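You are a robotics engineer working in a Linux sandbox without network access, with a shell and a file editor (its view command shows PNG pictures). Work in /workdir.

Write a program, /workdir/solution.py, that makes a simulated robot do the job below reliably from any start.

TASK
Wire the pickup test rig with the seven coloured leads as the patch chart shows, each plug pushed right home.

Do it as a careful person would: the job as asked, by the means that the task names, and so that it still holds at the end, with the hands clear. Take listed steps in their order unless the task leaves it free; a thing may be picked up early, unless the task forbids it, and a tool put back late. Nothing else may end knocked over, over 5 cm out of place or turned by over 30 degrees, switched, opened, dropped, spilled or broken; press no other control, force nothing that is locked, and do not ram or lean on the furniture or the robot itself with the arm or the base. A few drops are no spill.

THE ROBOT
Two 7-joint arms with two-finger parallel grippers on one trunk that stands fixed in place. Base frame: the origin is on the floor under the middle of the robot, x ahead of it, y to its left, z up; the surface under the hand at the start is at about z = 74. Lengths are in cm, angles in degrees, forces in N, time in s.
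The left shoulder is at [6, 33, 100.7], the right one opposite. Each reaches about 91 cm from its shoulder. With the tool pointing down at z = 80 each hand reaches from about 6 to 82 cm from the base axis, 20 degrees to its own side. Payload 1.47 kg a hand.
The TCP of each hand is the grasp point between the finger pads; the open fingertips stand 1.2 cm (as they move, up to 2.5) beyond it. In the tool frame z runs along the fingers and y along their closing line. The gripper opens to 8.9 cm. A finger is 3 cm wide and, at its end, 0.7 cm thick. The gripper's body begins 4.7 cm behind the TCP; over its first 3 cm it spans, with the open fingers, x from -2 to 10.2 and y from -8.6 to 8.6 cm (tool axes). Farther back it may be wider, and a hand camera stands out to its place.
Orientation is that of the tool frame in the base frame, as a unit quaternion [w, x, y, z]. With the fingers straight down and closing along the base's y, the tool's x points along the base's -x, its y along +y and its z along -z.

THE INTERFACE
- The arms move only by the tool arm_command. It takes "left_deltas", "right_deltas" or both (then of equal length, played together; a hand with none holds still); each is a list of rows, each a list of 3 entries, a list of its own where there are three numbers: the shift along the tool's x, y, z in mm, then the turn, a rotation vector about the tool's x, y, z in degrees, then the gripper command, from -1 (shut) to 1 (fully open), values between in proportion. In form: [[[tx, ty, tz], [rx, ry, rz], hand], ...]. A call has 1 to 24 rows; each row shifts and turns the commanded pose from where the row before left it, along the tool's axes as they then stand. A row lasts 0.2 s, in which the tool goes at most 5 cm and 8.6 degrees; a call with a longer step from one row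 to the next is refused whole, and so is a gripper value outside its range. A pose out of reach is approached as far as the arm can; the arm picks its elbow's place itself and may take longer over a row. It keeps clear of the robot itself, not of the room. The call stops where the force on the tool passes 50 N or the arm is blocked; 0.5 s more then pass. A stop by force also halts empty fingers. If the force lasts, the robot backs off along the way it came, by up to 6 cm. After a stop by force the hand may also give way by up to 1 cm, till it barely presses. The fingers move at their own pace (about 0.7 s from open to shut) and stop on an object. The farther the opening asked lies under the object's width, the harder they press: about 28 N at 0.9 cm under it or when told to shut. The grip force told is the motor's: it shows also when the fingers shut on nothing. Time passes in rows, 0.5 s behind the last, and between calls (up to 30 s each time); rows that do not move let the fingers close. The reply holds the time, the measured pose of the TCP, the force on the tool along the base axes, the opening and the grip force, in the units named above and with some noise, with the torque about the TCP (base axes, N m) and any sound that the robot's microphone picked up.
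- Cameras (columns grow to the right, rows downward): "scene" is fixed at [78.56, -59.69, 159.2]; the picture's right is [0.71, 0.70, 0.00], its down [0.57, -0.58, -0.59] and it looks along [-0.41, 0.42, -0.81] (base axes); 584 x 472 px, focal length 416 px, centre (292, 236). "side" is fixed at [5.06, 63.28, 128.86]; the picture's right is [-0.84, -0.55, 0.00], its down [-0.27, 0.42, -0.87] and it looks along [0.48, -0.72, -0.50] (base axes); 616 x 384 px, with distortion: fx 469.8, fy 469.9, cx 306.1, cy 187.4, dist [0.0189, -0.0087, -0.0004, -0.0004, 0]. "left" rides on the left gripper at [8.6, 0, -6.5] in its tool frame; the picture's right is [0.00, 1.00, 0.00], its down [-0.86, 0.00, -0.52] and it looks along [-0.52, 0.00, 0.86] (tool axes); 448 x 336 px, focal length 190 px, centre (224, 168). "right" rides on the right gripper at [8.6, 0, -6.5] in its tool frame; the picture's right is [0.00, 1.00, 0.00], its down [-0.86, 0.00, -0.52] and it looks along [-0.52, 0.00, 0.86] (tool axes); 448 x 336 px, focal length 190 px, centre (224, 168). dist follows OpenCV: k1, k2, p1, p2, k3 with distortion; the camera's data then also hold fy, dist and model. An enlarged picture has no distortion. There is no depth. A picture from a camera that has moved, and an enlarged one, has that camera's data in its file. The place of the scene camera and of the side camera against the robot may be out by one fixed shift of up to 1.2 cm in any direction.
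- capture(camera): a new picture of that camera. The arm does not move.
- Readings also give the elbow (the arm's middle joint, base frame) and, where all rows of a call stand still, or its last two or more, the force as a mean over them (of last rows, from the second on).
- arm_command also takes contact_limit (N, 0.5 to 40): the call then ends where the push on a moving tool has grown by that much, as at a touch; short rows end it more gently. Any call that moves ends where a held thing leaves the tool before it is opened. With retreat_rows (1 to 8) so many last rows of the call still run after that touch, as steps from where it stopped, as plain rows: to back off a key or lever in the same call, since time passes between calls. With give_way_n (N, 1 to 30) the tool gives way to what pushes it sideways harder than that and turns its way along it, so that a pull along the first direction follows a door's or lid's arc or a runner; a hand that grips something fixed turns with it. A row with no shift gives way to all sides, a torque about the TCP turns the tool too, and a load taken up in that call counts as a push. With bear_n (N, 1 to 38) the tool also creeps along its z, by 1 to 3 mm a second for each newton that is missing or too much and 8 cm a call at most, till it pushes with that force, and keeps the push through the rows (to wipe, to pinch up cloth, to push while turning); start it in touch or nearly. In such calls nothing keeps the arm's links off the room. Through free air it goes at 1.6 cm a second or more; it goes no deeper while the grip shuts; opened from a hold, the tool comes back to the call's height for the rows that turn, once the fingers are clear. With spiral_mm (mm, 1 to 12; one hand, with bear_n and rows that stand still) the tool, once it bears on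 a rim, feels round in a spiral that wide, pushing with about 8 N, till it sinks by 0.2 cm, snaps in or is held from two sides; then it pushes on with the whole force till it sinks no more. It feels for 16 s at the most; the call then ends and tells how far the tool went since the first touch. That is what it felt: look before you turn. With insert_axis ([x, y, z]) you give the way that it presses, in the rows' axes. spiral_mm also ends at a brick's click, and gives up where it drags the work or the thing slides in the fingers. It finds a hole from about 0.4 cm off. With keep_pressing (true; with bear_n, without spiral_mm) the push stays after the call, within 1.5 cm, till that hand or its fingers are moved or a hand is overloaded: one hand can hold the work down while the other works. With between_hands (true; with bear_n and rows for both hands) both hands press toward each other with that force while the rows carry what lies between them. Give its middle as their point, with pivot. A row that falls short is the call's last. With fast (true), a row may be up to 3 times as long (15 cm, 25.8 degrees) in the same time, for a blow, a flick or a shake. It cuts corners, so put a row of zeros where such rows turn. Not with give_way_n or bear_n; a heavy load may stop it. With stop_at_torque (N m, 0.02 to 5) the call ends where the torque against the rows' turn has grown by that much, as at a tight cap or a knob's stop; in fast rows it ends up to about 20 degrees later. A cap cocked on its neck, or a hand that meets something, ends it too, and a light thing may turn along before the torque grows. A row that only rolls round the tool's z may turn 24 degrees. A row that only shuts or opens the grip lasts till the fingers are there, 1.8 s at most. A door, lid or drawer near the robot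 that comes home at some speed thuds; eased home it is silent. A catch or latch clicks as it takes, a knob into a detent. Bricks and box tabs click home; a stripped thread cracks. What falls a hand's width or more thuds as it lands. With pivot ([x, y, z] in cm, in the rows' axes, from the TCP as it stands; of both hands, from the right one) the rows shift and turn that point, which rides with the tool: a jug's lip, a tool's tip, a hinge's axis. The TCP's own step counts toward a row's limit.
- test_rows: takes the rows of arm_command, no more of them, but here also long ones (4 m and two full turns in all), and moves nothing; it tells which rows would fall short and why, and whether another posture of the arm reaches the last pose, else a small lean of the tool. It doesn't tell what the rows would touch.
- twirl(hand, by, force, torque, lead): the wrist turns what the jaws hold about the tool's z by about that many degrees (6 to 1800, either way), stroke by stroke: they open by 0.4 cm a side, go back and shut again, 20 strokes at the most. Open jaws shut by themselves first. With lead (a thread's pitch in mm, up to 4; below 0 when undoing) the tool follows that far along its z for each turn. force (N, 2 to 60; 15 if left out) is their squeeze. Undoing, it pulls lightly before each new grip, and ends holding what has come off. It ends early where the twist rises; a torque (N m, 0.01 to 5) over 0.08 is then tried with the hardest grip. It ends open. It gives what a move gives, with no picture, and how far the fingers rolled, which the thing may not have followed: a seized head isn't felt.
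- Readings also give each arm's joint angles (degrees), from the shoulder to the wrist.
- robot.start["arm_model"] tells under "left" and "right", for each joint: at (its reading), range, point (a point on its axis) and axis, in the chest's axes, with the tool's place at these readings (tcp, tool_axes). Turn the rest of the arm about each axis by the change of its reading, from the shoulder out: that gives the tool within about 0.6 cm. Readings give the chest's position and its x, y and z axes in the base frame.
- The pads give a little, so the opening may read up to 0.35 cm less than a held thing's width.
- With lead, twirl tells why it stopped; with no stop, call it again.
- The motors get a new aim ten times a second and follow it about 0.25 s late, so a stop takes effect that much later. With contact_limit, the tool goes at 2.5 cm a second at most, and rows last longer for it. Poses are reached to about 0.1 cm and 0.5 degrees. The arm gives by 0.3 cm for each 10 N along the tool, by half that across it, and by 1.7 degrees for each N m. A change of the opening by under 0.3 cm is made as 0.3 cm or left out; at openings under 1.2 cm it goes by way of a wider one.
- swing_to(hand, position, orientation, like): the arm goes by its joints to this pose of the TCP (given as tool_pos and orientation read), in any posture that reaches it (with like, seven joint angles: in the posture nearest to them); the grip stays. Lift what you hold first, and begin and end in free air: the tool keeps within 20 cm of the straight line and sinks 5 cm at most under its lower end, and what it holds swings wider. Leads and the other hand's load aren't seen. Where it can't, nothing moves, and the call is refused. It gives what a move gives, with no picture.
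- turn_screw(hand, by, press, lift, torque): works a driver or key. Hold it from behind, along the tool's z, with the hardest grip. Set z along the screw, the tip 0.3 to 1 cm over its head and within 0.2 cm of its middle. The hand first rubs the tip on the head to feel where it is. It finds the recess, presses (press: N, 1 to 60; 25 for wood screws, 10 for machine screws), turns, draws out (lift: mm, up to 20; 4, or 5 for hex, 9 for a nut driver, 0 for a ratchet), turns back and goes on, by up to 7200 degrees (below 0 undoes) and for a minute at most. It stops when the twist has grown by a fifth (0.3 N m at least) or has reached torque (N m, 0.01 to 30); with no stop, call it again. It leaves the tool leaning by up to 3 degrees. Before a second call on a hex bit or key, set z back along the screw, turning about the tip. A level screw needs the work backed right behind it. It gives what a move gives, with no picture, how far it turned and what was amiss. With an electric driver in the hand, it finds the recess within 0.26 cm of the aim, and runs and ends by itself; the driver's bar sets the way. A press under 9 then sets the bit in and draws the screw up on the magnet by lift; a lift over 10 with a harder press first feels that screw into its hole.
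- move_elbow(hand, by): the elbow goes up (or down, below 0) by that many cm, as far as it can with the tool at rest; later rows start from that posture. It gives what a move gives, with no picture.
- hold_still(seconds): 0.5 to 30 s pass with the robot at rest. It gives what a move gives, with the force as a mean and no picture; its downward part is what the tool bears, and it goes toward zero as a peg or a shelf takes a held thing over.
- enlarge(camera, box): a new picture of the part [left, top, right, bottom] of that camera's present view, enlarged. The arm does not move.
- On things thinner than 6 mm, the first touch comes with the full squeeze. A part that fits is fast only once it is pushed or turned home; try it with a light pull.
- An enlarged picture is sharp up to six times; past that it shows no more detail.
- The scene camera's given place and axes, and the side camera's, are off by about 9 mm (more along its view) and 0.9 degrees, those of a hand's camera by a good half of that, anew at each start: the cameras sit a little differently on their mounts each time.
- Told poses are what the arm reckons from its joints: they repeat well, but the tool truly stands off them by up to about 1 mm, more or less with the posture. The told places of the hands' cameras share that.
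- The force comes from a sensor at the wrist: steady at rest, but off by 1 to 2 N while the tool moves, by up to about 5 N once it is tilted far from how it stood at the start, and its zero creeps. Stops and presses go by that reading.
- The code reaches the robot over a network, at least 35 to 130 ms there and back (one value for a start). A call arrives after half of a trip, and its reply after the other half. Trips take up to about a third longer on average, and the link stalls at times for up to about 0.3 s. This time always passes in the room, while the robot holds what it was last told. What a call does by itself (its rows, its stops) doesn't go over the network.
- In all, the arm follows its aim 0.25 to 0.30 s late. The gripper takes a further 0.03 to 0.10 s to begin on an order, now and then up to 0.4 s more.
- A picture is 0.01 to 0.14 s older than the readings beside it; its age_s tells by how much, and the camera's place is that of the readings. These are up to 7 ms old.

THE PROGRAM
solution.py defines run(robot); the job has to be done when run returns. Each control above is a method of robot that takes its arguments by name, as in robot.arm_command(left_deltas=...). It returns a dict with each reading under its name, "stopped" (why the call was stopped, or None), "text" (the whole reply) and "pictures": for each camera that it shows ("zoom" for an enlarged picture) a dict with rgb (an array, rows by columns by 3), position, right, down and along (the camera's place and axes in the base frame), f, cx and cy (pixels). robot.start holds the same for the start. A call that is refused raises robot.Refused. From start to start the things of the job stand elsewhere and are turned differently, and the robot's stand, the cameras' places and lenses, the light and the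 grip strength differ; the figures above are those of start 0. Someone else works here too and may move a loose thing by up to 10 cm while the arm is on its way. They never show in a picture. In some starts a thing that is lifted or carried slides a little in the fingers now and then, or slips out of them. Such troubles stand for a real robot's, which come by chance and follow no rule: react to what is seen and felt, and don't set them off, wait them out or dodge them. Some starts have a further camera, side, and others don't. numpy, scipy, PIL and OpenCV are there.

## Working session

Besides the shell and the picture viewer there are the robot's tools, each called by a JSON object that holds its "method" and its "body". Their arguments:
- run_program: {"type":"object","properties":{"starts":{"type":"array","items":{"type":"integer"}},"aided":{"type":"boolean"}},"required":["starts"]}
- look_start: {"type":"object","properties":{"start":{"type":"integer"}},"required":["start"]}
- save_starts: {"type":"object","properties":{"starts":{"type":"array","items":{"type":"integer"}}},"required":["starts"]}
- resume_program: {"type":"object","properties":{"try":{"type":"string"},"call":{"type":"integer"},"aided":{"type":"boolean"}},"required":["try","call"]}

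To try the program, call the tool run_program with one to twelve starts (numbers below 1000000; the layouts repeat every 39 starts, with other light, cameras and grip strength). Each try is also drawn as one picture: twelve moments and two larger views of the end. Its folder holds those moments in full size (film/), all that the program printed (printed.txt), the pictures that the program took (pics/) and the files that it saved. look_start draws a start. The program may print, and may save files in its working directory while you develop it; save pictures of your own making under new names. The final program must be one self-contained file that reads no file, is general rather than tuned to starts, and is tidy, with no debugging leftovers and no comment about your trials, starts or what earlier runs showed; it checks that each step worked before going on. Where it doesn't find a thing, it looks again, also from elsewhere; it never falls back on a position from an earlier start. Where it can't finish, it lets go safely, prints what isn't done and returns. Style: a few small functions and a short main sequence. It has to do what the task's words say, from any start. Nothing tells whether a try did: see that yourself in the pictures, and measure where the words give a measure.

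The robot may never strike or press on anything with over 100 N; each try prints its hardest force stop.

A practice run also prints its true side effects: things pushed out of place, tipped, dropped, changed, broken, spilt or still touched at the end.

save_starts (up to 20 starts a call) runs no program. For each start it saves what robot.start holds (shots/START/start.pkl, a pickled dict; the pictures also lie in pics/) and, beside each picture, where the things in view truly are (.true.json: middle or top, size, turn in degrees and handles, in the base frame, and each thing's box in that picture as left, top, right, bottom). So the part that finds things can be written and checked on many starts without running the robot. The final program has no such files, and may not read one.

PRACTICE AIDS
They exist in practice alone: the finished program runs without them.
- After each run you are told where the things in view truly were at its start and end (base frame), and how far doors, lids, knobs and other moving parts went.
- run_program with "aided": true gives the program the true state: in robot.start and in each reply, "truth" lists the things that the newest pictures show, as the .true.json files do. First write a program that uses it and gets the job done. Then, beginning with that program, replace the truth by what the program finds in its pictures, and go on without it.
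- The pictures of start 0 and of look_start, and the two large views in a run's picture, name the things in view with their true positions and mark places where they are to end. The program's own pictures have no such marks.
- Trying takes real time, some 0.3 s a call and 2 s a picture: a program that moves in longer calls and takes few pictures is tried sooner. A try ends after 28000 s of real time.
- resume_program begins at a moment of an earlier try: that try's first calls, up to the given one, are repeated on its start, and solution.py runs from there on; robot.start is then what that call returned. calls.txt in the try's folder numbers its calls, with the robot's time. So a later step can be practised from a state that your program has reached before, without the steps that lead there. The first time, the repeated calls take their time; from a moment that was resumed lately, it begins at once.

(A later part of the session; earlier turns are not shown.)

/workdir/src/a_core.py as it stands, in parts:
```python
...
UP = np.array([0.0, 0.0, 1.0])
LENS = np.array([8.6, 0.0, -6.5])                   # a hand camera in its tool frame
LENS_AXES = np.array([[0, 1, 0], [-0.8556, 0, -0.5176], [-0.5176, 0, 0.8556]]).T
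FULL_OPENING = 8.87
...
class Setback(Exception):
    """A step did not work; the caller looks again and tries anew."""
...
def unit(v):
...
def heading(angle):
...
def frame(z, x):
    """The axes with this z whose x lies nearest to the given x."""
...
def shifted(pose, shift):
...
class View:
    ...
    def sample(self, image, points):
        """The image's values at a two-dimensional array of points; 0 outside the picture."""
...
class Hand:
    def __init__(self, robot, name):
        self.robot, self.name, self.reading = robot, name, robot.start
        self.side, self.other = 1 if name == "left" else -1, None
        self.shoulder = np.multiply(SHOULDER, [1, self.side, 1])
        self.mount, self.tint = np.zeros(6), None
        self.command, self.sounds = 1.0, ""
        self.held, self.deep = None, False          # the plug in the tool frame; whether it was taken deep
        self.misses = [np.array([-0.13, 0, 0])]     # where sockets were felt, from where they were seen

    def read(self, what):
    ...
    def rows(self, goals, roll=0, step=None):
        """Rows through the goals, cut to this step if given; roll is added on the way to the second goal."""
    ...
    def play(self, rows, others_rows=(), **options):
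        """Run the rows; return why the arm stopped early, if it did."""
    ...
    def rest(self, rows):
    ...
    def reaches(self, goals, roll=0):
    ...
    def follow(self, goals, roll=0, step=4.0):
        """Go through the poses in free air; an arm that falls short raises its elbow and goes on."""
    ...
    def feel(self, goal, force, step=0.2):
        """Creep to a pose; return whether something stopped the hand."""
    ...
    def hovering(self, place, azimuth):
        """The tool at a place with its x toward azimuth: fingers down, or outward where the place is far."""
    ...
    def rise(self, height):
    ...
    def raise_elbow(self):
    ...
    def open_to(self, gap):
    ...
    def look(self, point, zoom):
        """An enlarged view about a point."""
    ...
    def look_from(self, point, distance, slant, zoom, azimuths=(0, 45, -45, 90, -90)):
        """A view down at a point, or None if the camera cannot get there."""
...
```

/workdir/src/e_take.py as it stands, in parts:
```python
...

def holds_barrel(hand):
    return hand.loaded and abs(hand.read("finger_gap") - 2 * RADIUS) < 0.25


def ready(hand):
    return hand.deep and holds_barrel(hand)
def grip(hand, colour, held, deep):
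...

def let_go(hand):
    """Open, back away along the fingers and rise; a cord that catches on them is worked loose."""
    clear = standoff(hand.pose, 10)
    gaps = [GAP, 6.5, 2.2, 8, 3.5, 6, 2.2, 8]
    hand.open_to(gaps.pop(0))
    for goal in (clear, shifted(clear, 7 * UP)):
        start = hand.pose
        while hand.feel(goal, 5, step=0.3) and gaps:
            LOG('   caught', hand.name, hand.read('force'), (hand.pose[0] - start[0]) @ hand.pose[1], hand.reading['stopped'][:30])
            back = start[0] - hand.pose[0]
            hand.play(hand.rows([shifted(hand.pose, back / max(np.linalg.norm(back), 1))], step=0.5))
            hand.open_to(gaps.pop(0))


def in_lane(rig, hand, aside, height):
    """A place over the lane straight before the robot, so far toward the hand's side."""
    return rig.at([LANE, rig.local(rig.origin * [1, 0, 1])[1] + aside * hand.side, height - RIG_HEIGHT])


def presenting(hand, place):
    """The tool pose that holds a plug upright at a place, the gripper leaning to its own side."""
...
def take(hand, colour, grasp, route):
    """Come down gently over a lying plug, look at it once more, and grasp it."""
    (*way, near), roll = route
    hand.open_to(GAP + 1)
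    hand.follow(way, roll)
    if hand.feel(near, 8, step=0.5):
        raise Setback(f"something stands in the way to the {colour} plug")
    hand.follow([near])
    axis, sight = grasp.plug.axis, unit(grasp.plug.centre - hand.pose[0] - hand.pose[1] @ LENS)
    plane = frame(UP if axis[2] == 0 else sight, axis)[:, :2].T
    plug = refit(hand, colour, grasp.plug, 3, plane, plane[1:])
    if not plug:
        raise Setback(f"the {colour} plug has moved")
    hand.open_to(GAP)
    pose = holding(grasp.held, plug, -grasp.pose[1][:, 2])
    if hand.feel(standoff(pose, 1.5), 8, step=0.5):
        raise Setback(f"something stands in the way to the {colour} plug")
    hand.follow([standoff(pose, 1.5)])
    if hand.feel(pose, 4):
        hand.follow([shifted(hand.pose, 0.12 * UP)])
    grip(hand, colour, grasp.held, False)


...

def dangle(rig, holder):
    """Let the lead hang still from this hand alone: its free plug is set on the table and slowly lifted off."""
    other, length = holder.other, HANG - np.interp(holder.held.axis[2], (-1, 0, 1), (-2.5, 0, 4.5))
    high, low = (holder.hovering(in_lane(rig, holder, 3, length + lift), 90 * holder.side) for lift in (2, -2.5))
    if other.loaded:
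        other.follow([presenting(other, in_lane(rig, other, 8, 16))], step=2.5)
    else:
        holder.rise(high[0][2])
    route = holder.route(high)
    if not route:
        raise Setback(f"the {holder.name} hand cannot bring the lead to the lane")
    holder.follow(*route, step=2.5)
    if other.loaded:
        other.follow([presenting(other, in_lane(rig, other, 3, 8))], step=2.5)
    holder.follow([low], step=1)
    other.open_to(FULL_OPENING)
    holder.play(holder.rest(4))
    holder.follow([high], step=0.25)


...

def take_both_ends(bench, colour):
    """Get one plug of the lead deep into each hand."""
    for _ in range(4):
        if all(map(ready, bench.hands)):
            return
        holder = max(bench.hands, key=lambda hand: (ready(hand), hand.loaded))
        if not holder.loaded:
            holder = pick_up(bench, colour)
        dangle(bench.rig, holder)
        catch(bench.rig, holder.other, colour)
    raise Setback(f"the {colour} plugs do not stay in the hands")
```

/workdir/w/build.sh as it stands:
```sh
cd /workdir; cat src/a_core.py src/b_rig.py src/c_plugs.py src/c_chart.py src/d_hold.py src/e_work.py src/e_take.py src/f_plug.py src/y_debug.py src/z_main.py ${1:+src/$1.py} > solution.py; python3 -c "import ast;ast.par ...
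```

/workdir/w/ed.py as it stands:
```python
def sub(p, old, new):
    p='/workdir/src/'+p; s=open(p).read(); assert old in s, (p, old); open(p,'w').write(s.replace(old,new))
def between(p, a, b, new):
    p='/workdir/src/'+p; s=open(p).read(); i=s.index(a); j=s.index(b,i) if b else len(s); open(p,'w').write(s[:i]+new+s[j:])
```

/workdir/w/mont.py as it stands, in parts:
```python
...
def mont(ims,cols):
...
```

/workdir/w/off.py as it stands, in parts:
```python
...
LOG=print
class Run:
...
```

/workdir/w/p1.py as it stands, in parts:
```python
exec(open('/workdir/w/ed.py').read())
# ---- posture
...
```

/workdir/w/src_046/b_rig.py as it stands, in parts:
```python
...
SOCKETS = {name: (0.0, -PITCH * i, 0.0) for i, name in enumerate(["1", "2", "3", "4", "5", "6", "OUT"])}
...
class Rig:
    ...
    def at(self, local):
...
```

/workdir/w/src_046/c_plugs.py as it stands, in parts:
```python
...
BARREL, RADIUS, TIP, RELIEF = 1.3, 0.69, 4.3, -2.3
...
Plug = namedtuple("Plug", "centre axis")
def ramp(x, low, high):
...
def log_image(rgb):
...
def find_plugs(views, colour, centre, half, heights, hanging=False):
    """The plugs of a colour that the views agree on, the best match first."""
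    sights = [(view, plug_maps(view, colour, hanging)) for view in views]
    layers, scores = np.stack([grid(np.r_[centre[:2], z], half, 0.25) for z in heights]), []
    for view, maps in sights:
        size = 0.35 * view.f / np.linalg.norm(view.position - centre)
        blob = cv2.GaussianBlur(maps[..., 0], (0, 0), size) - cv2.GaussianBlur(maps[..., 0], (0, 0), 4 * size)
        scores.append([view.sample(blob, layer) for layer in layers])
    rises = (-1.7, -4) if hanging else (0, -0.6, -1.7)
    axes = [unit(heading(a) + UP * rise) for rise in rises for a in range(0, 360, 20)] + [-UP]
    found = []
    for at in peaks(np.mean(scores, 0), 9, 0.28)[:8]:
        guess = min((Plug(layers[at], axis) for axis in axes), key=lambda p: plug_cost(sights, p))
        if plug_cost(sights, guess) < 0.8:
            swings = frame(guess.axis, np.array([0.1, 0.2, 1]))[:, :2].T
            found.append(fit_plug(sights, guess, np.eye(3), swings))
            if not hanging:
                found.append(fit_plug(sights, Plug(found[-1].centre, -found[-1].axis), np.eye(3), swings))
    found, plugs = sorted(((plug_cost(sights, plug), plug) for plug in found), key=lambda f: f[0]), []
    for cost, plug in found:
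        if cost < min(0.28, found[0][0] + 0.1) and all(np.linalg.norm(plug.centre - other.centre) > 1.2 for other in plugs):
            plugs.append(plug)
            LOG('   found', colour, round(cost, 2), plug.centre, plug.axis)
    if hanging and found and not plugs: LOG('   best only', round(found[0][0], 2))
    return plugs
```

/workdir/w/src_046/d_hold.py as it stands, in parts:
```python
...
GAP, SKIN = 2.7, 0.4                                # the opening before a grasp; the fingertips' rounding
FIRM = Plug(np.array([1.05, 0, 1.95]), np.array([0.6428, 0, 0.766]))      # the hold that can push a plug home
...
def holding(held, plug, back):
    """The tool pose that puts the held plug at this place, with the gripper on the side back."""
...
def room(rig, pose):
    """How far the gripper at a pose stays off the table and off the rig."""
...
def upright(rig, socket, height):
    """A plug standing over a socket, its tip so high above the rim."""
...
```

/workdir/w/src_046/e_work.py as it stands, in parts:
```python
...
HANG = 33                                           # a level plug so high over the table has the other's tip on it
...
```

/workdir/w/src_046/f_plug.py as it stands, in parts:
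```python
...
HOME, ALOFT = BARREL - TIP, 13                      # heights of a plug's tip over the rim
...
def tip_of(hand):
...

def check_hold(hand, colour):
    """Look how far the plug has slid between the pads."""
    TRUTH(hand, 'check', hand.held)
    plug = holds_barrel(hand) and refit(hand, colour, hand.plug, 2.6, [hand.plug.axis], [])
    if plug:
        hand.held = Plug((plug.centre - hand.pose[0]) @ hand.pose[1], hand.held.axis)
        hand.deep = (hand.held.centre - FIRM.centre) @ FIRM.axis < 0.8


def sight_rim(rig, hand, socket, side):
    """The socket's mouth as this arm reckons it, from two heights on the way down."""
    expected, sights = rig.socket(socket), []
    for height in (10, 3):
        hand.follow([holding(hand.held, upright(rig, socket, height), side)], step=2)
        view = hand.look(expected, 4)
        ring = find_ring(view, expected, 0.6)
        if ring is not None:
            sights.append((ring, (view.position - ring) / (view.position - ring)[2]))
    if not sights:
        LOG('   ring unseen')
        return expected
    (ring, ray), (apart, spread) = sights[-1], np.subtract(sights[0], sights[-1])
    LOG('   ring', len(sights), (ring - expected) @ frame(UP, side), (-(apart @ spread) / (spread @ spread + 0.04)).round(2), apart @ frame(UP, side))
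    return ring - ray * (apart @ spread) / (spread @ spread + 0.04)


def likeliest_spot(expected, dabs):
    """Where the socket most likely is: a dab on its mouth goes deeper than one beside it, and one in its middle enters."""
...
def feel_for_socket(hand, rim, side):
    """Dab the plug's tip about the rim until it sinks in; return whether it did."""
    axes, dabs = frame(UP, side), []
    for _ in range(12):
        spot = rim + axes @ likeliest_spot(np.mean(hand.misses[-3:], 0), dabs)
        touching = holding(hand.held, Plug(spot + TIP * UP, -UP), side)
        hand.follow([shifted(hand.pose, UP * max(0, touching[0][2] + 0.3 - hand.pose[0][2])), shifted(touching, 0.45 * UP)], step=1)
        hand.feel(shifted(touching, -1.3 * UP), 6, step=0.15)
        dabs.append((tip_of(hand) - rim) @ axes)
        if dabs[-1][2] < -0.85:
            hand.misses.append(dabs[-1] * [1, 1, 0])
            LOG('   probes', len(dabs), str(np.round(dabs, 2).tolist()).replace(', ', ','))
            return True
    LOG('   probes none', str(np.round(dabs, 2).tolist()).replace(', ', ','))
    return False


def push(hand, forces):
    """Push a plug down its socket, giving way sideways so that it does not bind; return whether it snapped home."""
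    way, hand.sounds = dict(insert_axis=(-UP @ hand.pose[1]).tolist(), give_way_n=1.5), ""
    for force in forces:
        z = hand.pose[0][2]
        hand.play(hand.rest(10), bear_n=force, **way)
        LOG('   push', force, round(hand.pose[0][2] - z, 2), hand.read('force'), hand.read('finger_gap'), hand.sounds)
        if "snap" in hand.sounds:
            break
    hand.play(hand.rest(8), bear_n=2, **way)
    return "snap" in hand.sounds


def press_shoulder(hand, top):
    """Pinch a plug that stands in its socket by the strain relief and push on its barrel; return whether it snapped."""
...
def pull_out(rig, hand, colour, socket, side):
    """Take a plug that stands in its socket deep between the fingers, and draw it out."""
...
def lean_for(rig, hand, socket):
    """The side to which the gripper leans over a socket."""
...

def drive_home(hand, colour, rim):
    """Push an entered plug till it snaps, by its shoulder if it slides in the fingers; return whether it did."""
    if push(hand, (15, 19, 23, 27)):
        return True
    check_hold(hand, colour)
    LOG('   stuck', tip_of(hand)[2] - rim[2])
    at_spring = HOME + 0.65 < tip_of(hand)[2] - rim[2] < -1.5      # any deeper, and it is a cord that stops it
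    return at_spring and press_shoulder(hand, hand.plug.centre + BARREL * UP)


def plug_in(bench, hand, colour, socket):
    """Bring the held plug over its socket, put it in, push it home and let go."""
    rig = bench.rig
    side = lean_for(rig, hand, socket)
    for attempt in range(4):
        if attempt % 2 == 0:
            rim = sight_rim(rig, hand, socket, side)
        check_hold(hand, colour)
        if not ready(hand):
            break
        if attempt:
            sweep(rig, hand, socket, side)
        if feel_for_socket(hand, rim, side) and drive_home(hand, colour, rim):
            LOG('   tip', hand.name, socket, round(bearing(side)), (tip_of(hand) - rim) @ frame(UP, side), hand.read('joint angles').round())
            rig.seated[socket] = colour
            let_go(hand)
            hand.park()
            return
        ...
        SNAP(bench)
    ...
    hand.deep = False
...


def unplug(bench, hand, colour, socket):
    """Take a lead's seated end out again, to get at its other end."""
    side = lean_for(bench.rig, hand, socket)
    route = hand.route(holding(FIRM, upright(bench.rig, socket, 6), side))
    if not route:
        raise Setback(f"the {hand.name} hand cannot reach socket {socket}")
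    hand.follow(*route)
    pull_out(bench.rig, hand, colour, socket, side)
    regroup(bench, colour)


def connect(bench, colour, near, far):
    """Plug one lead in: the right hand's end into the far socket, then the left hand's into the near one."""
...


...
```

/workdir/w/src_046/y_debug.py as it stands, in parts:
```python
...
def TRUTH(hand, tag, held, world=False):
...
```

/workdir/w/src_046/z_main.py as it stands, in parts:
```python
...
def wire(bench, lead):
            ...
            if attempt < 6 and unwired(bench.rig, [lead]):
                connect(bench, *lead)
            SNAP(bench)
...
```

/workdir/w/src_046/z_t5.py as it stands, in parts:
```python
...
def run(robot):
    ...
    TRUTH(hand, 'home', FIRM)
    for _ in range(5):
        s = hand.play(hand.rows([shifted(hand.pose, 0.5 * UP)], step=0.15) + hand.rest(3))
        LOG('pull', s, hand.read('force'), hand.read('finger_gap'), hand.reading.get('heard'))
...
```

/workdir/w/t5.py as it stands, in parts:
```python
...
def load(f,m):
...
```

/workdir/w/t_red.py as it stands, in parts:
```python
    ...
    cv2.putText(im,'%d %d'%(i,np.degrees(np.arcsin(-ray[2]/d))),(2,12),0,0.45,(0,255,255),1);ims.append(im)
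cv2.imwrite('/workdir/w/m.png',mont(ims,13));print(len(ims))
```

```bash
cd /workdir; cat > src/d_look.py <<'E'


# ---------------------------------------------------------------- watching a held plug

FINE = 0.025
STRIP = np.moveaxis(np.mgrid[-3.2:5.5:FINE, -1:1.001:FINE], 0, -1)         # along and across the firm hold
ARC = np.radians(np.linspace(-1, 1, 13))
# The barrel's front edge, its rear edge and the pin's tip: their outlines, and their places along and toward the camera.
EDGES = (np.c_[0.17 * (np.cos(60 * ARC) - 1), 0.7 * np.sin(60 * ARC)], np.c_[0 * ARC, 0.7 * np.sin(60 * ARC)],
         np.c_[0.33 * (np.cos(np.clip(130 * ARC, -1.6, 1.6)) - 1) - 0.8 * ramp(np.abs(130 * ARC), 1.6, 2.3),
               0.3 * np.sin(np.clip(130 * ARC, -1.6, 1.6))])
MARKS = np.array([[1.275, RADIUS], [-1.275, RADIUS], [4.38, 0.1]])
ASIDE = np.array([0.0, 1.0, 0.0])


def edge_scores(hand):
    """From a new picture, how well each of the plug's outlines fits at each point of the strip."""
    position, axes = hand.pose
    view = hand.look(position + axes @ (FIRM.centre + FIRM.axis), 2.2)
    strip = view.sample(log_image(view.rgb), position + (FIRM.centre + STRIP @ [FIRM.axis, ASIDE]) @ axes.T)
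    slopes = np.stack(np.gradient(cv2.GaussianBlur(strip, (0, 0), 1), axis=(0, 1)), -1)
    scores = np.zeros((3, *strip.shape[:2]))
    for score, outline, contrast in zip(scores, EDGES, (0.08, 0.08, 0.03)):
        for point, (u, v) in zip(outline, unit(np.gradient(outline, axis=0))):
            across, along = np.linalg.norm(slopes @ [v, -u], axis=2), np.linalg.norm(slopes @ [u, v], axis=2)
            score += ndimage.shift(np.tanh(np.maximum(across - 1.5 * along, 0) / contrast), -point / FINE, order=1)
    return scores / len(ARC)


def find_marks(scores):
    """Where the three outlines lie on the strip, and how sure each is."""
    scores = ndimage.gaussian_filter(scores, (0, 1, 1)) * (np.abs(STRIP[..., 1]) < 0.28)
    (front, rear, tip), along = scores.max(2), STRIP[:, 0, 0]
    length = along[:, None] - along
    pairs = (front[:, None] + rear - 0.6 * np.abs(length - 2.72)) * (np.abs(length - 2.65) < 0.4) * (along < -0.3)
    f, r = np.unravel_index(pairs.argmax(), pairs.shape)
    tip = (tip - 0.2 * np.abs(along - along[f] - 2.95)) * (np.abs(along - along[f] - 2.9) < 0.55)
    t = tip.argmax()
    lead = tip[t] - tip[np.abs(along - along[t]) > 0.15].max()
    LOG('   marks', along[[f, r, t]], np.array([front[f], rear[r], tip[t], lead]), STRIP[t, scores[2, t].argmax(), 1].round(2))
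    return along[[f, r, t]], np.array([ramp(pairs[f, r], 0.7, 1.2)] * 2 + [ramp(lead, 0.04, 0.12)])


def moved_hold(slide, sink, tilt):
    """The firm hold after the plug has slid along its axis, sunk away from the camera and tilted that way."""
    away = np.cross(FIRM.axis, ASIDE)
    return Plug(FIRM.centre + slide * FIRM.axis + sink * away, unit(FIRM.axis + tilt * away))


def check_hold(hand, leeway, in_socket=False):
    """Look how the plug now lies between the pads; further off than leeway, it no longer counts as held deep."""
    if not holds_barrel(hand):
        return
    scores = [edge_scores(hand)]
    if not in_socket:                               # the background shifts, the plug does not
        hand.follow([shifted(hand.pose, 1.5 * UP)])
        scores.append(edge_scores(hand))
    along, sure = find_marks(np.mean(scores, 0))
    lens = LENS + LENS_AXES @ hand.mount[:3]
    rays = unit(FIRM.centre + np.outer(along, FIRM.axis) - lens)

    def misfit(x):
        plug = moved_hold(*x)
        marks = plug.centre + MARKS @ [plug.axis, np.cross(ASIDE, plug.axis)]
        return np.r_[400 * sure * [1, 1, not in_socket] * np.cross(unit(marks - lens), rays)[:, 1], x / [2, 0.3, 0.07]]

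    slide, sink, tilt = least_squares(misfit, np.zeros(3)).x
    LOG('   hold', hand.name, np.array([slide, sink, tilt, sink + TIP * tilt]))
    if sure[0]:
        real = ramp(abs(sink) + TIP * abs(tilt), 0.15, 0.45)        # less than that is the picture's own scatter
        hand.held = moved_hold(slide, real * sink, real * tilt)
    hand.deep = bool(sure[0]) and max(slide, -slide / 2, abs(sink), 3 * abs(tilt)) < leeway
E
cat w/build.sh; cat > w/p2.py <<'E'
exec(open('/workdir/w/ed.py').read())
sub('e_take.py','''def holds_barrel(hand):
    return hand.loaded and abs(hand.read("finger_gap") - 2 * RADIUS) < 0.25


''','')
sub('d_look.py','''def edge_scores(hand):''','''def holds_barrel(hand):
    return hand.loaded and abs(hand.read("finger_gap") - 2 * RADIUS) < 0.25


def edge_scores(hand):''')
between('e_take.py','def let_go(hand):','def in_lane(','''def let_go(hand):
    """Open, back away along the fingers and rise; where a cord catches on the gripper, go round it."""
    _, aside, ahead = hand.pose[1].T
    detours = [(UP, GAP), (UP + aside, 2.2), (UP - aside, 5), (UP + ahead, 2.2), (aside, 8), (-aside, GAP)] * 2
    hand.open_to(GAP)
    for way, distance in ((-ahead, 10), (UP, 7)):
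        start = hand.pose[0]
        while hand.feel(shifted(hand.pose, way * max(distance - (hand.pose[0] - start) @ way, 1)), 5, step=0.3) and detours:
            LOG('   caught', hand.name, hand.read('force'), (hand.pose[0] - start) @ hand.pose[1], hand.reading['stopped'][:30])
            detour, gap = detours.pop(0)
            hand.play(hand.rows([shifted(hand.pose, -way * np.clip((hand.pose[0] - start) @ way, 0, 1.5))], step=0.5))
            hand.open_to(gap)
            hand.feel(shifted(hand.pose, 2.5 * unit(detour)), 5, step=0.3)


''')
sub('e_take.py','''    hand.follow(way, roll)
    if hand.feel(near''','''    hand.follow(way, roll)
    hand.raise_elbow()
    if hand.feel(near''')
between('e_take.py','def dangle(rig, holder):','def take_both_ends(','''def bring(hand, goal):
    """Carry what the hand holds to a pose, over everything."""
    route = hand.route(goal)
    if not route:
        raise Setback(f"the {hand.name} hand cannot bring the lead to the lane")
    hand.follow(*route, step=2.5)


def dangle(rig, holder, slack):
    """Let the lead hang still from this hand alone: its free plug is set on the table and slowly lifted off."""
    other, length = holder.other, HANG - np.interp(holder.held.axis[2], (-1, 0, 1), (-2.5, 0, 4.5))
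    high, low = (holder.hovering(in_lane(rig, holder, 3, length + lift), 90 * holder.side) for lift in (2, -slack))
    if other.loaded:
        other.follow([presenting(other, in_lane(rig, other, 8, 16))], step=2.5)
    else:
        holder.rise(high[0][2])
        bring(holder, holder.hovering(holder.pose[0], 90 * holder.side))
        holder.raise_elbow()                        # the roll has swung it toward the trunk
    bring(holder, high)
    holder.follow([low], step=1)
    if other.loaded:
        other.follow([presenting(other, in_lane(rig, other, 3, 8))], step=2.5)
    other.open_to(FULL_OPENING)
    holder.play(holder.rest(4))
    holder.follow([high], step=0.25)


def hanging_plugs(hand, colour, place):
    """The plugs that hang near a place, seen from three sides; failing that, once they have had time to settle, from two."""
    sides = [angle * hand.side for angle in (90, 130, 50)]
    for counts in ((3,), (3,), (3, 2)):
        views = list(filter(None, (hand.look_from(place, 26, -1.1 * heading(side), 2.8, (side,)) for side in sides)))
        for some in (some for count in counts for some in combinations(views, count)):
            plugs = find_plugs(some, colour, place, 7, place[2] + np.arange(-4, 7, 0.5), True)
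            if plugs:
                return [plug for plug in plugs if plug.axis[2] < -0.55]
        hand.robot.hold_still(seconds=10)
    return []


def catch(rig, hand, colour):
    """Take the hanging plug deep between the fingers; one that hangs aslant is first lifted to make room."""
    place, holder = in_lane(rig, hand, 2.5, TIP + 2), hand.other
    for plug, lift, lean in product(hanging_plugs(hand, colour, place), (0, 4, 8), (90, 110, 130, 150)):
        plug, back = Plug(plug.centre + lift * UP, plug.axis), frame(plug.axis, heading(lean * hand.side))[:, 0]
        pose, lifted = holding(FIRM, plug, back), shifted(holder.pose, lift * UP)
        way = [shifted(pose, 5 * back), pose]
        if min(room(rig, way[0]) + room(rig, pose)) > 1.2 and hand.reaches(way) and (not lift or holder.reaches([lifted])):
            LOG(' hangs', hand.name, plug.centre - place, plug.axis, lean, lift)
            if lift:
                holder.follow([lifted], step=0.3)
            hand.open_to(GAP + 1.5)
            hand.follow(way[:1])
            hand.follow(way[1:], step=1)
            grip(hand, colour, FIRM, True)
            TRUTH(hand, 'shut', hand.held)
            check_hold(hand, 0.45)
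            return
    raise Setback(f"the {colour} plug does not hang free")


''')
sub('e_take.py','''    for _ in range(4):
        if all(map(ready''','''    for _ in range(5):
        if all(map(ready''')
sub('e_take.py','def take_both_ends(bench, colour):','def take_both_ends(bench, colour, slack):')
sub('e_take.py','dangle(bench.rig, holder)','dangle(bench.rig, holder, slack)')
sub('c_plugs.py','rises = (-1.7, -4) if hanging','rises = (-1, -1.7, -4) if hanging')
between('f_plug.py','def check_hold(','def sight_rim(','')
sub('f_plug.py','''likeliest_spot(np.mean(hand.misses[-3:], 0), dabs)''','''likeliest_spot(np.median(hand.misses[-3:], 0), dabs)''')
sub('f_plug.py','''        if dabs[-1][2] < -0.85:
            hand.misses.append(dabs[-1] * [1, 1, 0])
''','''        if dabs[-1][2] < -0.5:
            hand.misses.append(dabs[-1] * [1, 1, 0])
''')
between('f_plug.py','def drive_home(','def plug_in(','''def drive_home(hand, rim):
    """Push an entered plug till it snaps, by its shoulder if it slides in the fingers; return whether it did."""
    if push(hand, (15, 19, 23, 27), rim[2] - 1.2):
        return True
    check_hold(hand, 0.8, in_socket=True)
    depth, slide = tip_of(hand)[2] - rim[2], (hand.held.centre - FIRM.centre) @ FIRM.axis
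    LOG('   stuck', depth, slide)
    on_cord = depth < HOME + 0.65 and slide > -0.5  # past the spring, and the fingertips are still off the rig
    return depth < -1.5 and not on_cord and press_shoulder(hand, hand.plug.centre + BARREL * UP)


''')
sub('f_plug.py','''def push(hand, forces):
    """Push a plug down its socket, giving way sideways so that it does not bind; return whether it snapped home."""
''','''def push(hand, forces, entered=np.inf):
    """Push a plug down its socket, giving way sideways so that it does not bind; return whether it snapped home.

    The push only grows harder once the tip is below the height entered.
    """
''')
sub('f_plug.py','''        if "snap" in hand.sounds:
            break''','''        if "snap" in hand.sounds or tip_of(hand)[2] > entered:
            break''')
sub('f_plug.py','drive_home(hand, colour, rim)','drive_home(hand, rim)')
sub('f_plug.py','        check_hold(hand, colour)\n','        check_hold(hand, 0.8)\n')
sub('f_plug.py','def connect(bench, colour, near, far):','def connect(bench, colour, near, far, slack):')
sub('f_plug.py','take_both_ends(bench, colour)','take_both_ends(bench, colour, slack)')
sub('f_plug.py','''    side = lean_for(bench.rig, hand, socket)
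    route = hand.route(holding(FIRM, upright(bench.rig, socket, 6), side))
    if not route:
        raise Setback(f"the {hand.name} hand cannot reach socket {socket}")
    hand.follow(*route)
    pull_out(bench.rig, hand, colour, socket, side)
''','''    rig, other = bench.rig, hand.other
    if other.loaded:
        other.rise(rig.origin[2] + TIP + 6)
        other.follow([presenting(other, rig.at([-6, SOCKETS[socket][1] + 9 * other.side, TIP + 6]))], step=2)
    side = lean_for(rig, hand, socket)
    route = hand.route(holding(FIRM, upright(rig, socket, 6), side))
    if not route:
        raise Setback(f"the {hand.name} hand cannot reach socket {socket}")
    hand.follow(*route)
    pull_out(rig, hand, colour, socket, side)
''')
sub('z_main.py','connect(bench, *lead)','connect(bench, *lead, slack=2.5 + 2 * (attempt % 3))')
sub('a_core.py','self.misses = [np.array([-0.13, 0, 0])] ','self.misses = [np.array([-0.1, 0, 0])] * 2')
E
python3 w/p2.py; sed -i 's/d_hold.py/d_hold.py src\/d_look.py/; s/d_hold /d_hold d_look /' w/build.sh w/off.py; cat w/build.sh; grep -n d_look w/off.py; grep -n "misses = " src/a_core.py
```

```text
cd /workdir; cat src/a_core.py src/b_rig.py src/c_plugs.py src/c_chart.py src/d_hold.py src/e_work.py src/e_take.py src/f_plug.py src/y_debug.py src/z_main.py ${1:+src/$1.py} > solution.py; python3 -c "import ast;ast.parse(open('solution.py').read())"
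cd /workdir; cat src/a_core.py src/b_rig.py src/c_plugs.py src/c_chart.py src/d_hold.py src/d_look.py src/e_work.py src/e_take.py src/f_plug.py src/y_debug.py src/z_main.py ${1:+src/$1.py} > solution.py; python3 -c "import ast;ast.parse(open('solution.py').read())"
4:for f in 'a_core b_rig c_plugs c_chart d_hold d_look e_work e_take f_plug'.split(): exec(open(f'/workdir/src/{f}.py').read())
137:        self.misses = [np.array([-0.1, 0, 0])] * 2    # where sockets were felt, from where they were seen
```

```bash
cd /workdir; cat > w/t_hold8.py <<'E'
exec(open('/workdir/w/off.py').read())
import pickle
data=pickle.load(open('/workdir/w/hold3.pkl','rb'));runs={};rec=[]
def LOG(*a): rec.append(a)
class H:
    name='x';loaded=True
    def read(s,w): return 1.38
    def look(s,*a): return s.v
    def follow(s,*a): pass
out=[]
for D in data:
    R=runs.get(D['name']) or Run(D['name']);runs[D['name']]=R
    h=H();h.pose=D['pose'];h.v=R.view(D['inhand'],D['hand']);h.mount=R.mount[D['hand']];h.held=FIRM
    rec.clear();check_hold(h,0.45)
    x=rec[1][2];off=(h.held.centre+TIP*h.held.axis-FIRM.centre)@np.cross(FIRM.axis,ASIDE)
    out.append([*x,off,D['x'],h.deep,*rec[0][2]])
    if abs(off)>0.2 or not h.deep: print(D['name'][1:],D['hand'][0],D['c'],len(D['dabs']),np.array(out[-1]))
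o=np.array(out);print(np.nanmedian(o,0));print(np.nanpercentile(o,[5,95],axis=0))
E
time python3 w/t_hold8.py
```

```text
39_start44 l green 2 [-0.07  0.06 -0.1  -0.38 -0.38  0.06  1.    0.45  0.79  0.64  0.07]
39_start44 l white 3 [-0.08  0.23  0.06  0.48  0.48  0.39  1.    0.66  0.85  0.76  0.31]
39_start44 l orange 3 [-0.28  0.19  0.04  0.36  0.26  0.47  1.    0.82  0.81  0.78  0.32]
39_start49 r white 4 [-0.86 -0.6  -0.01 -0.65 -0.65  0.3   0.    0.29  0.99  0.56  0.02]
39_start51 l blue 1 [-0.21 -0.2   0.23  0.78  0.76 -0.13  0.    0.9   0.81  0.61  0.17]
39_start52 r orange 1 [-0.94 -0.04 -0.   -0.04 -0.   -0.12  0.    0.59  0.99  0.47  0.03]
39_start52 l purple 1 [-0.54 -0.63 -0.03 -0.77 -0.77 -0.13  0.    0.67  0.99  0.84  0.29]
39_start55 l blue 1 [-0.31 -0.22  0.19  0.59  0.58 -0.14  0.    0.96  0.85  0.6   0.11]
39_start55 r white 1 [-1.78 -0.04 -0.   -0.05 -0.   -0.14  0.    0.01  1.    0.54  0.03]
46_start50 r red 12 [0.07 0.48 0.08 0.84 0.84 0.29 0.   0.78 0.75 0.93 0.38]
46_start50 r red 12 [-0.28  0.35  0.1   0.8   0.79  0.65  1.    0.76  0.82  0.9   0.43]
46_start50 l red 12 [-1.03 -1.04  0.26  0.09  0.06  0.33  0.    0.73  0.96  0.78  0.38]
46_start50 l green 2 [-0.11  0.75 -0.12  0.22  0.23 -0.04  0.    0.63  0.87  0.78  0.3 ]
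46_start56 r white 1 [-1.32 -0.29 -0.   -0.31 -0.17 -0.04  0.    0.35  0.99  0.59  0.03]
46_start57 l blue 1 [-0.38 -0.45  0.06 -0.21 -0.21 -0.18  0.    0.88  0.99  0.84  0.33]
46_start57 l white 3 [-0.33 -0.67  0.08 -0.32 -0.32 -0.08  0.    0.62  0.99  0.85  0.3 ]
46_start57 l orange 2 [-0.32 -0.47  0.08 -0.12 -0.12 -0.05  0.    0.77  0.99  0.81  0.27]
46_start59 r yellow 12 [0.04 0.61 0.15 1.25 1.24  nan 0.   0.78 0.75 0.8  0.19]
46_start59 r white 1 [-1.38 -0.19 -0.11 -0.67 -0.66 -0.02  0.    0.34  0.98  0.64  0.1 ]
46_start60 r white 3 [-1.54 -0.31 -0.   -0.33 -0.2   0.04  0.    0.3   0.99  0.55  0.01]
46_start61 l blue 1 [-0.32 -0.22  0.2   0.62  0.6  -0.23  0.    0.87  0.84  0.63  0.18]
46_start62 r white 1 [-1.59 -0.55 -0.01 -0.59 -0.59 -0.03  0.    0.33  0.98  0.56  0.  ]
46_start63 r purple 6 [-0.18  0.26  0.05  0.46  0.46  0.44  1.    0.94  0.78  0.9   0.36]
46_start63 l purple 12 [-0.29  0.55  0.06  0.81  0.81  0.59  0.    0.83  0.82  0.84  0.38]
46_start63 l purple 10 [-1.43 -0.32 -0.04 -0.47 -0.47 -0.37  0.    0.75  0.92  0.91  0.36]
46_start64 l blue 1 [-0.45 -0.2   0.21  0.72  0.7  -0.18  0.    0.88  0.81  0.6   0.14]
46_start64 l orange 3 [-0.35 -0.15  0.18  0.62  0.61 -0.02  0.    0.85  0.91  0.3   0.09]
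[-0.13  0.    0.01  0.03 -0.   -0.09  1.    0.89  0.85  0.86  0.29]
[[-0.33 -0.22 -0.02 -0.2  -0.04 -0.25  0.    0.45  0.75  0.6   0.08]
 [ 0.05  0.17  0.06  0.3   0.18  0.22  1.    0.96  0.94  0.97  0.39]]
real	1m38.661s
user	1m35.592s
sys	0m1.096s
```

```bash
cd /workdir; cat > w/t_hold9.py <<'E'
exec(open('/workdir/w/off.py').read())
import pickle
data=pickle.load(open('/workdir/w/hold3.pkl','rb'))
want='44lgreen 49rwhite 51lblue 52rorange 52lpurple 55lblue 55rwhite 50lred 50lgreen 56rwhite 57lblue 57lwhite 57lorange 59rwhite 60rwhite 61lblue 62rwhite 64lblue 64lorange'.split()
ims=[]
for D in data:
    k=D['name'][-2:]+D['hand'][0]+D['c']
    if k in want and not(k[:2]=='50' and D['name'][:3]=='039'):
        im=cv2.resize(D['strip'][::-1,:,::-1],None,fx=1.6,fy=1.6);cv2.putText(im,k,(2,540),0,0.6,(0,255,255),1);ims.append(im)
sys.path.insert(0,'/workdir/w')
from mont import *
cv2.imwrite('/workdir/w/m.png',mont(ims,11))
E
python3 w/t_hold9.py
```

```text
(no output)
```

View /workdir/w/m.png

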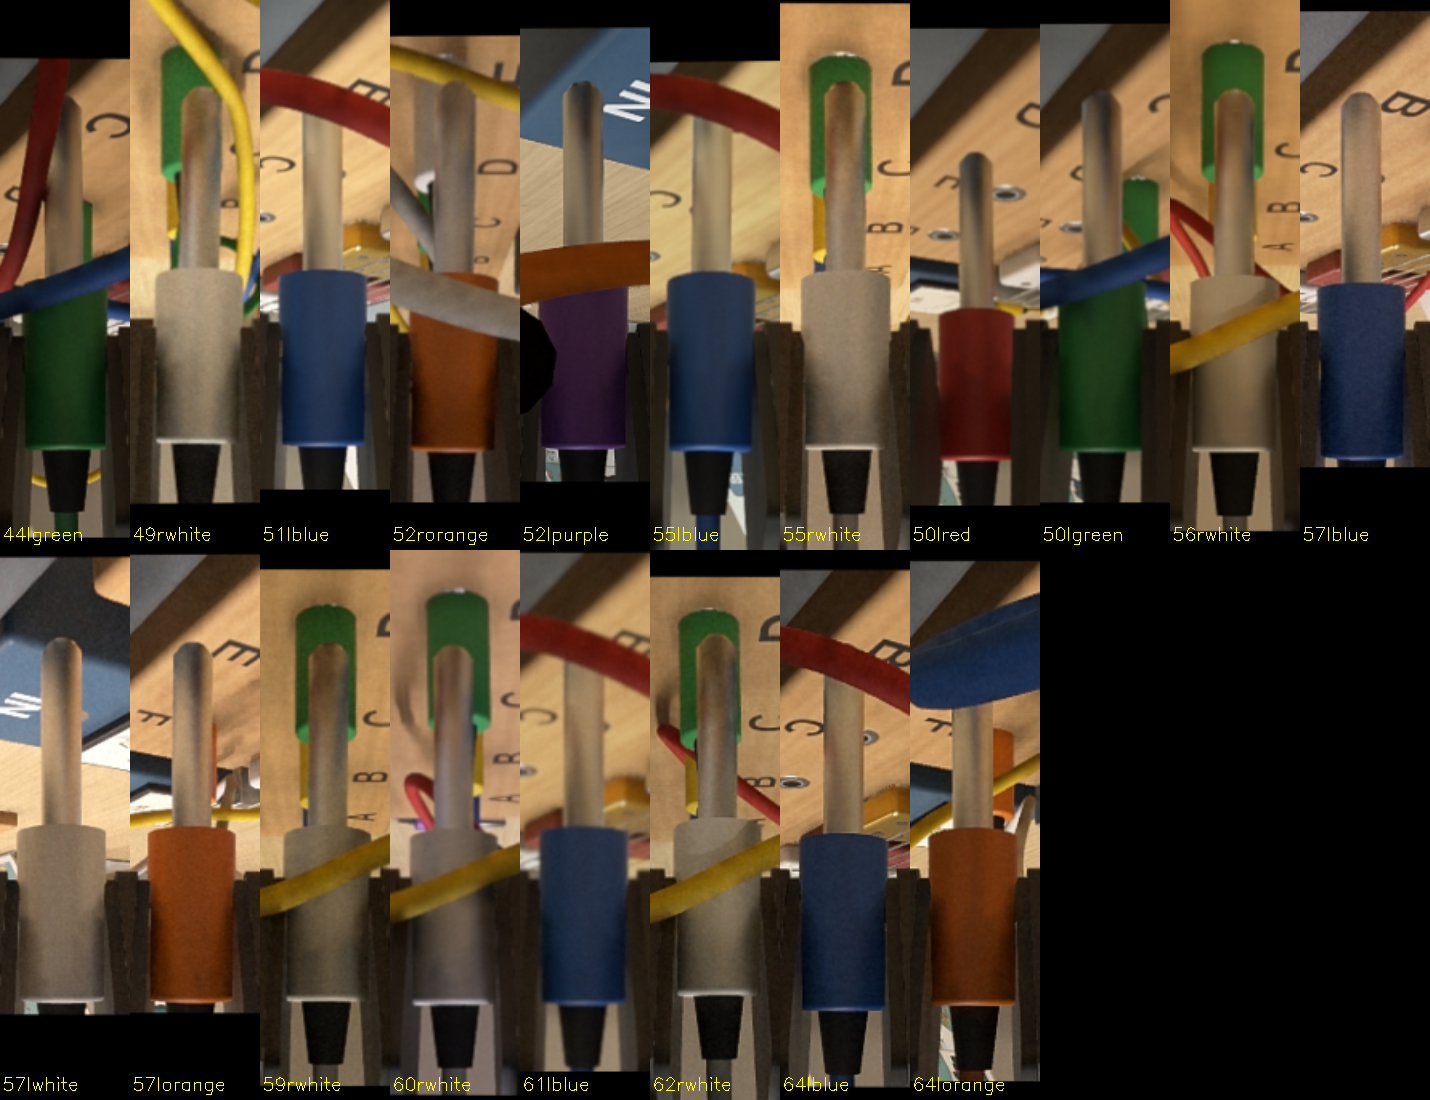

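```bash
cd /workdir; cat > w/p3.py <<'E'
exec(open('/workdir/w/ed.py').read())
between('d_look.py','def find_marks(scores):','def moved_hold(','''def find_marks(scores):
    """Where the three outlines lie on the strip, and how sure each is."""
    front, rear, tip = (ndimage.gaussian_filter(scores, (0, 1, 1)) * (np.abs(STRIP[..., 1]) < 0.28)).max(2)
    along = STRIP[:, 0, 0]
    ahead = along - along[:, None]
    front = (front - 0.3 * np.abs(ahead - 2.72)) * (np.abs(ahead - 2.65) < 0.4)
    tip = (tip - 0.1 * np.abs(ahead - 5.67)) * (np.abs(ahead - 5.5) < 0.8)
    r = np.argmax((2 * rear + front.max(1) + tip.max(1)) * (along < -0.3))
    f, t = front[r].argmax(), tip[r].argmax()
    lead = tip[r, t] - tip[r, np.abs(along - along[t]) > 0.15].max()
    LOG('   marks', along[[f, r, t]], np.array([front[r, f], rear[r], tip[r, t], lead]))
    sure = ramp(front[r, f], 0.55, 0.7), ramp(rear[r], 0.4, 0.55), ramp(tip[r, t], 0.6, 0.7) * ramp(lead, 0.1, 0.2)
    return along[[f, r, t]], np.array(sure)


''')
sub('d_look.py','(0.08, 0.08, 0.03)','(0.05, 0.07, 0.03)')
sub('d_look.py','    if sure[0]:\n','    if sure.any():\n')
sub('d_look.py','bool(sure[0]) and','sure.any() and')
between('f_plug.py','    for attempt in range(4):\n        if attempt % 2','        if attempt:\n','''    for attempt in range(4):
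        hand.follow([holding(hand.held, upright(rig, socket, 9), side)], step=2)
        check_hold(hand, 0.8)
        if not ready(hand):
            break
        rim = sight_rim(rig, hand, socket, side)
''')
E
python3 w/p3.py; sed -i 's/    h=H();/    if D["name"]=="046_start57" and D["hand"]=="left": continue\n    h=H();/' w/t_hold8.py; sed -i 's/    def look(s,\*a): return s.v/    def look(s,*a):\n        v=s.v;v.sample=lambda im,p:cv2.remap(im,v.project(p).astype(np.float32),None,cv2.INTER_LINEAR,borderMode=cv2.BORDER_REPLICATE);return v/; s/check_hold(h,0.45)/check_hold(h,0.45)/' w/t_hold8.py; time python3 w/t_hold8.py
```

```text
39_start44 l red 10 [-0.16  0.08  0.07  0.38  0.28  0.38  1.    0.93  0.87  0.79  0.23]
39_start44 l white 3 [-0.08  0.23  0.06  0.48  0.48  0.39  1.    0.72  0.86  0.78  0.29]
39_start44 l orange 3 [-0.28  0.19  0.04  0.36  0.26  0.47  1.    0.83  0.82  0.79  0.34]
39_start49 l orange 3 [-0.06  0.1   0.06  0.34  0.22  0.11  1.    0.9   0.91  0.85  0.24]
39_start51 l blue 1 [-0.2  -0.18  0.22  0.76  0.73 -0.13  0.    0.93  0.82  0.67  0.23]
39_start52 l purple 1 [-0.02  0.69 -0.14  0.08  0.09 -0.13  0.    0.65  0.88  0.91  0.36]
39_start54 l blue 1 [-0.33 -0.28  0.22  0.66  0.64 -0.25  0.    0.93  0.82  0.69  0.14]
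46_start50 r red 12 [0.07 0.48 0.08 0.84 0.84 0.29 0.   0.76 0.76 0.93 0.36]
46_start50 r red 12 [-0.28  0.35  0.1   0.8   0.79  0.65  1.    0.75  0.83  0.91  0.4 ]
46_start50 l red 12 [-0.4   1.21  0.14  1.8   1.79  0.33  0.    0.77  0.75  0.79  0.41]
46_start50 l green 2 [-0.13  0.48 -0.06  0.23  0.23 -0.04  0.    0.62  0.89  0.8   0.35]
46_start59 r yellow 12 [0.05 0.62 0.14 1.23 1.23  nan 0.   0.76 0.76 0.82 0.14]
46_start61 l blue 1 [-0.31 -0.21  0.19  0.6   0.59 -0.23  0.    0.91  0.85  0.68  0.2 ]
46_start63 r purple 6 [-0.18  0.26  0.05  0.46  0.46  0.44  1.    0.93  0.79  0.9   0.34]
46_start63 l purple 12 [-0.29  0.55  0.06  0.81  0.81  0.59  0.    0.79  0.83  0.83  0.34]
46_start63 l purple 10 [-1.43 -0.32 -0.04 -0.47 -0.47 -0.37  0.    0.76  0.92  0.92  0.37]
46_start64 l blue 1 [-0.44 -0.17  0.2   0.67  0.66 -0.18  0.    0.92  0.82  0.66  0.19]
[-0.13  0.01  0.    0.03 -0.   -0.09  1.    0.92  0.86  0.87  0.27]
[[-0.25 -0.13 -0.02 -0.15 -0.01 -0.25  1.    0.53  0.75  0.65  0.08]
 [ 0.05  0.19  0.06  0.33  0.22  0.24  1.    0.97  0.92  0.97  0.38]]
real	1m29.442s
user	1m28.460s
sys	0m0.663s
```

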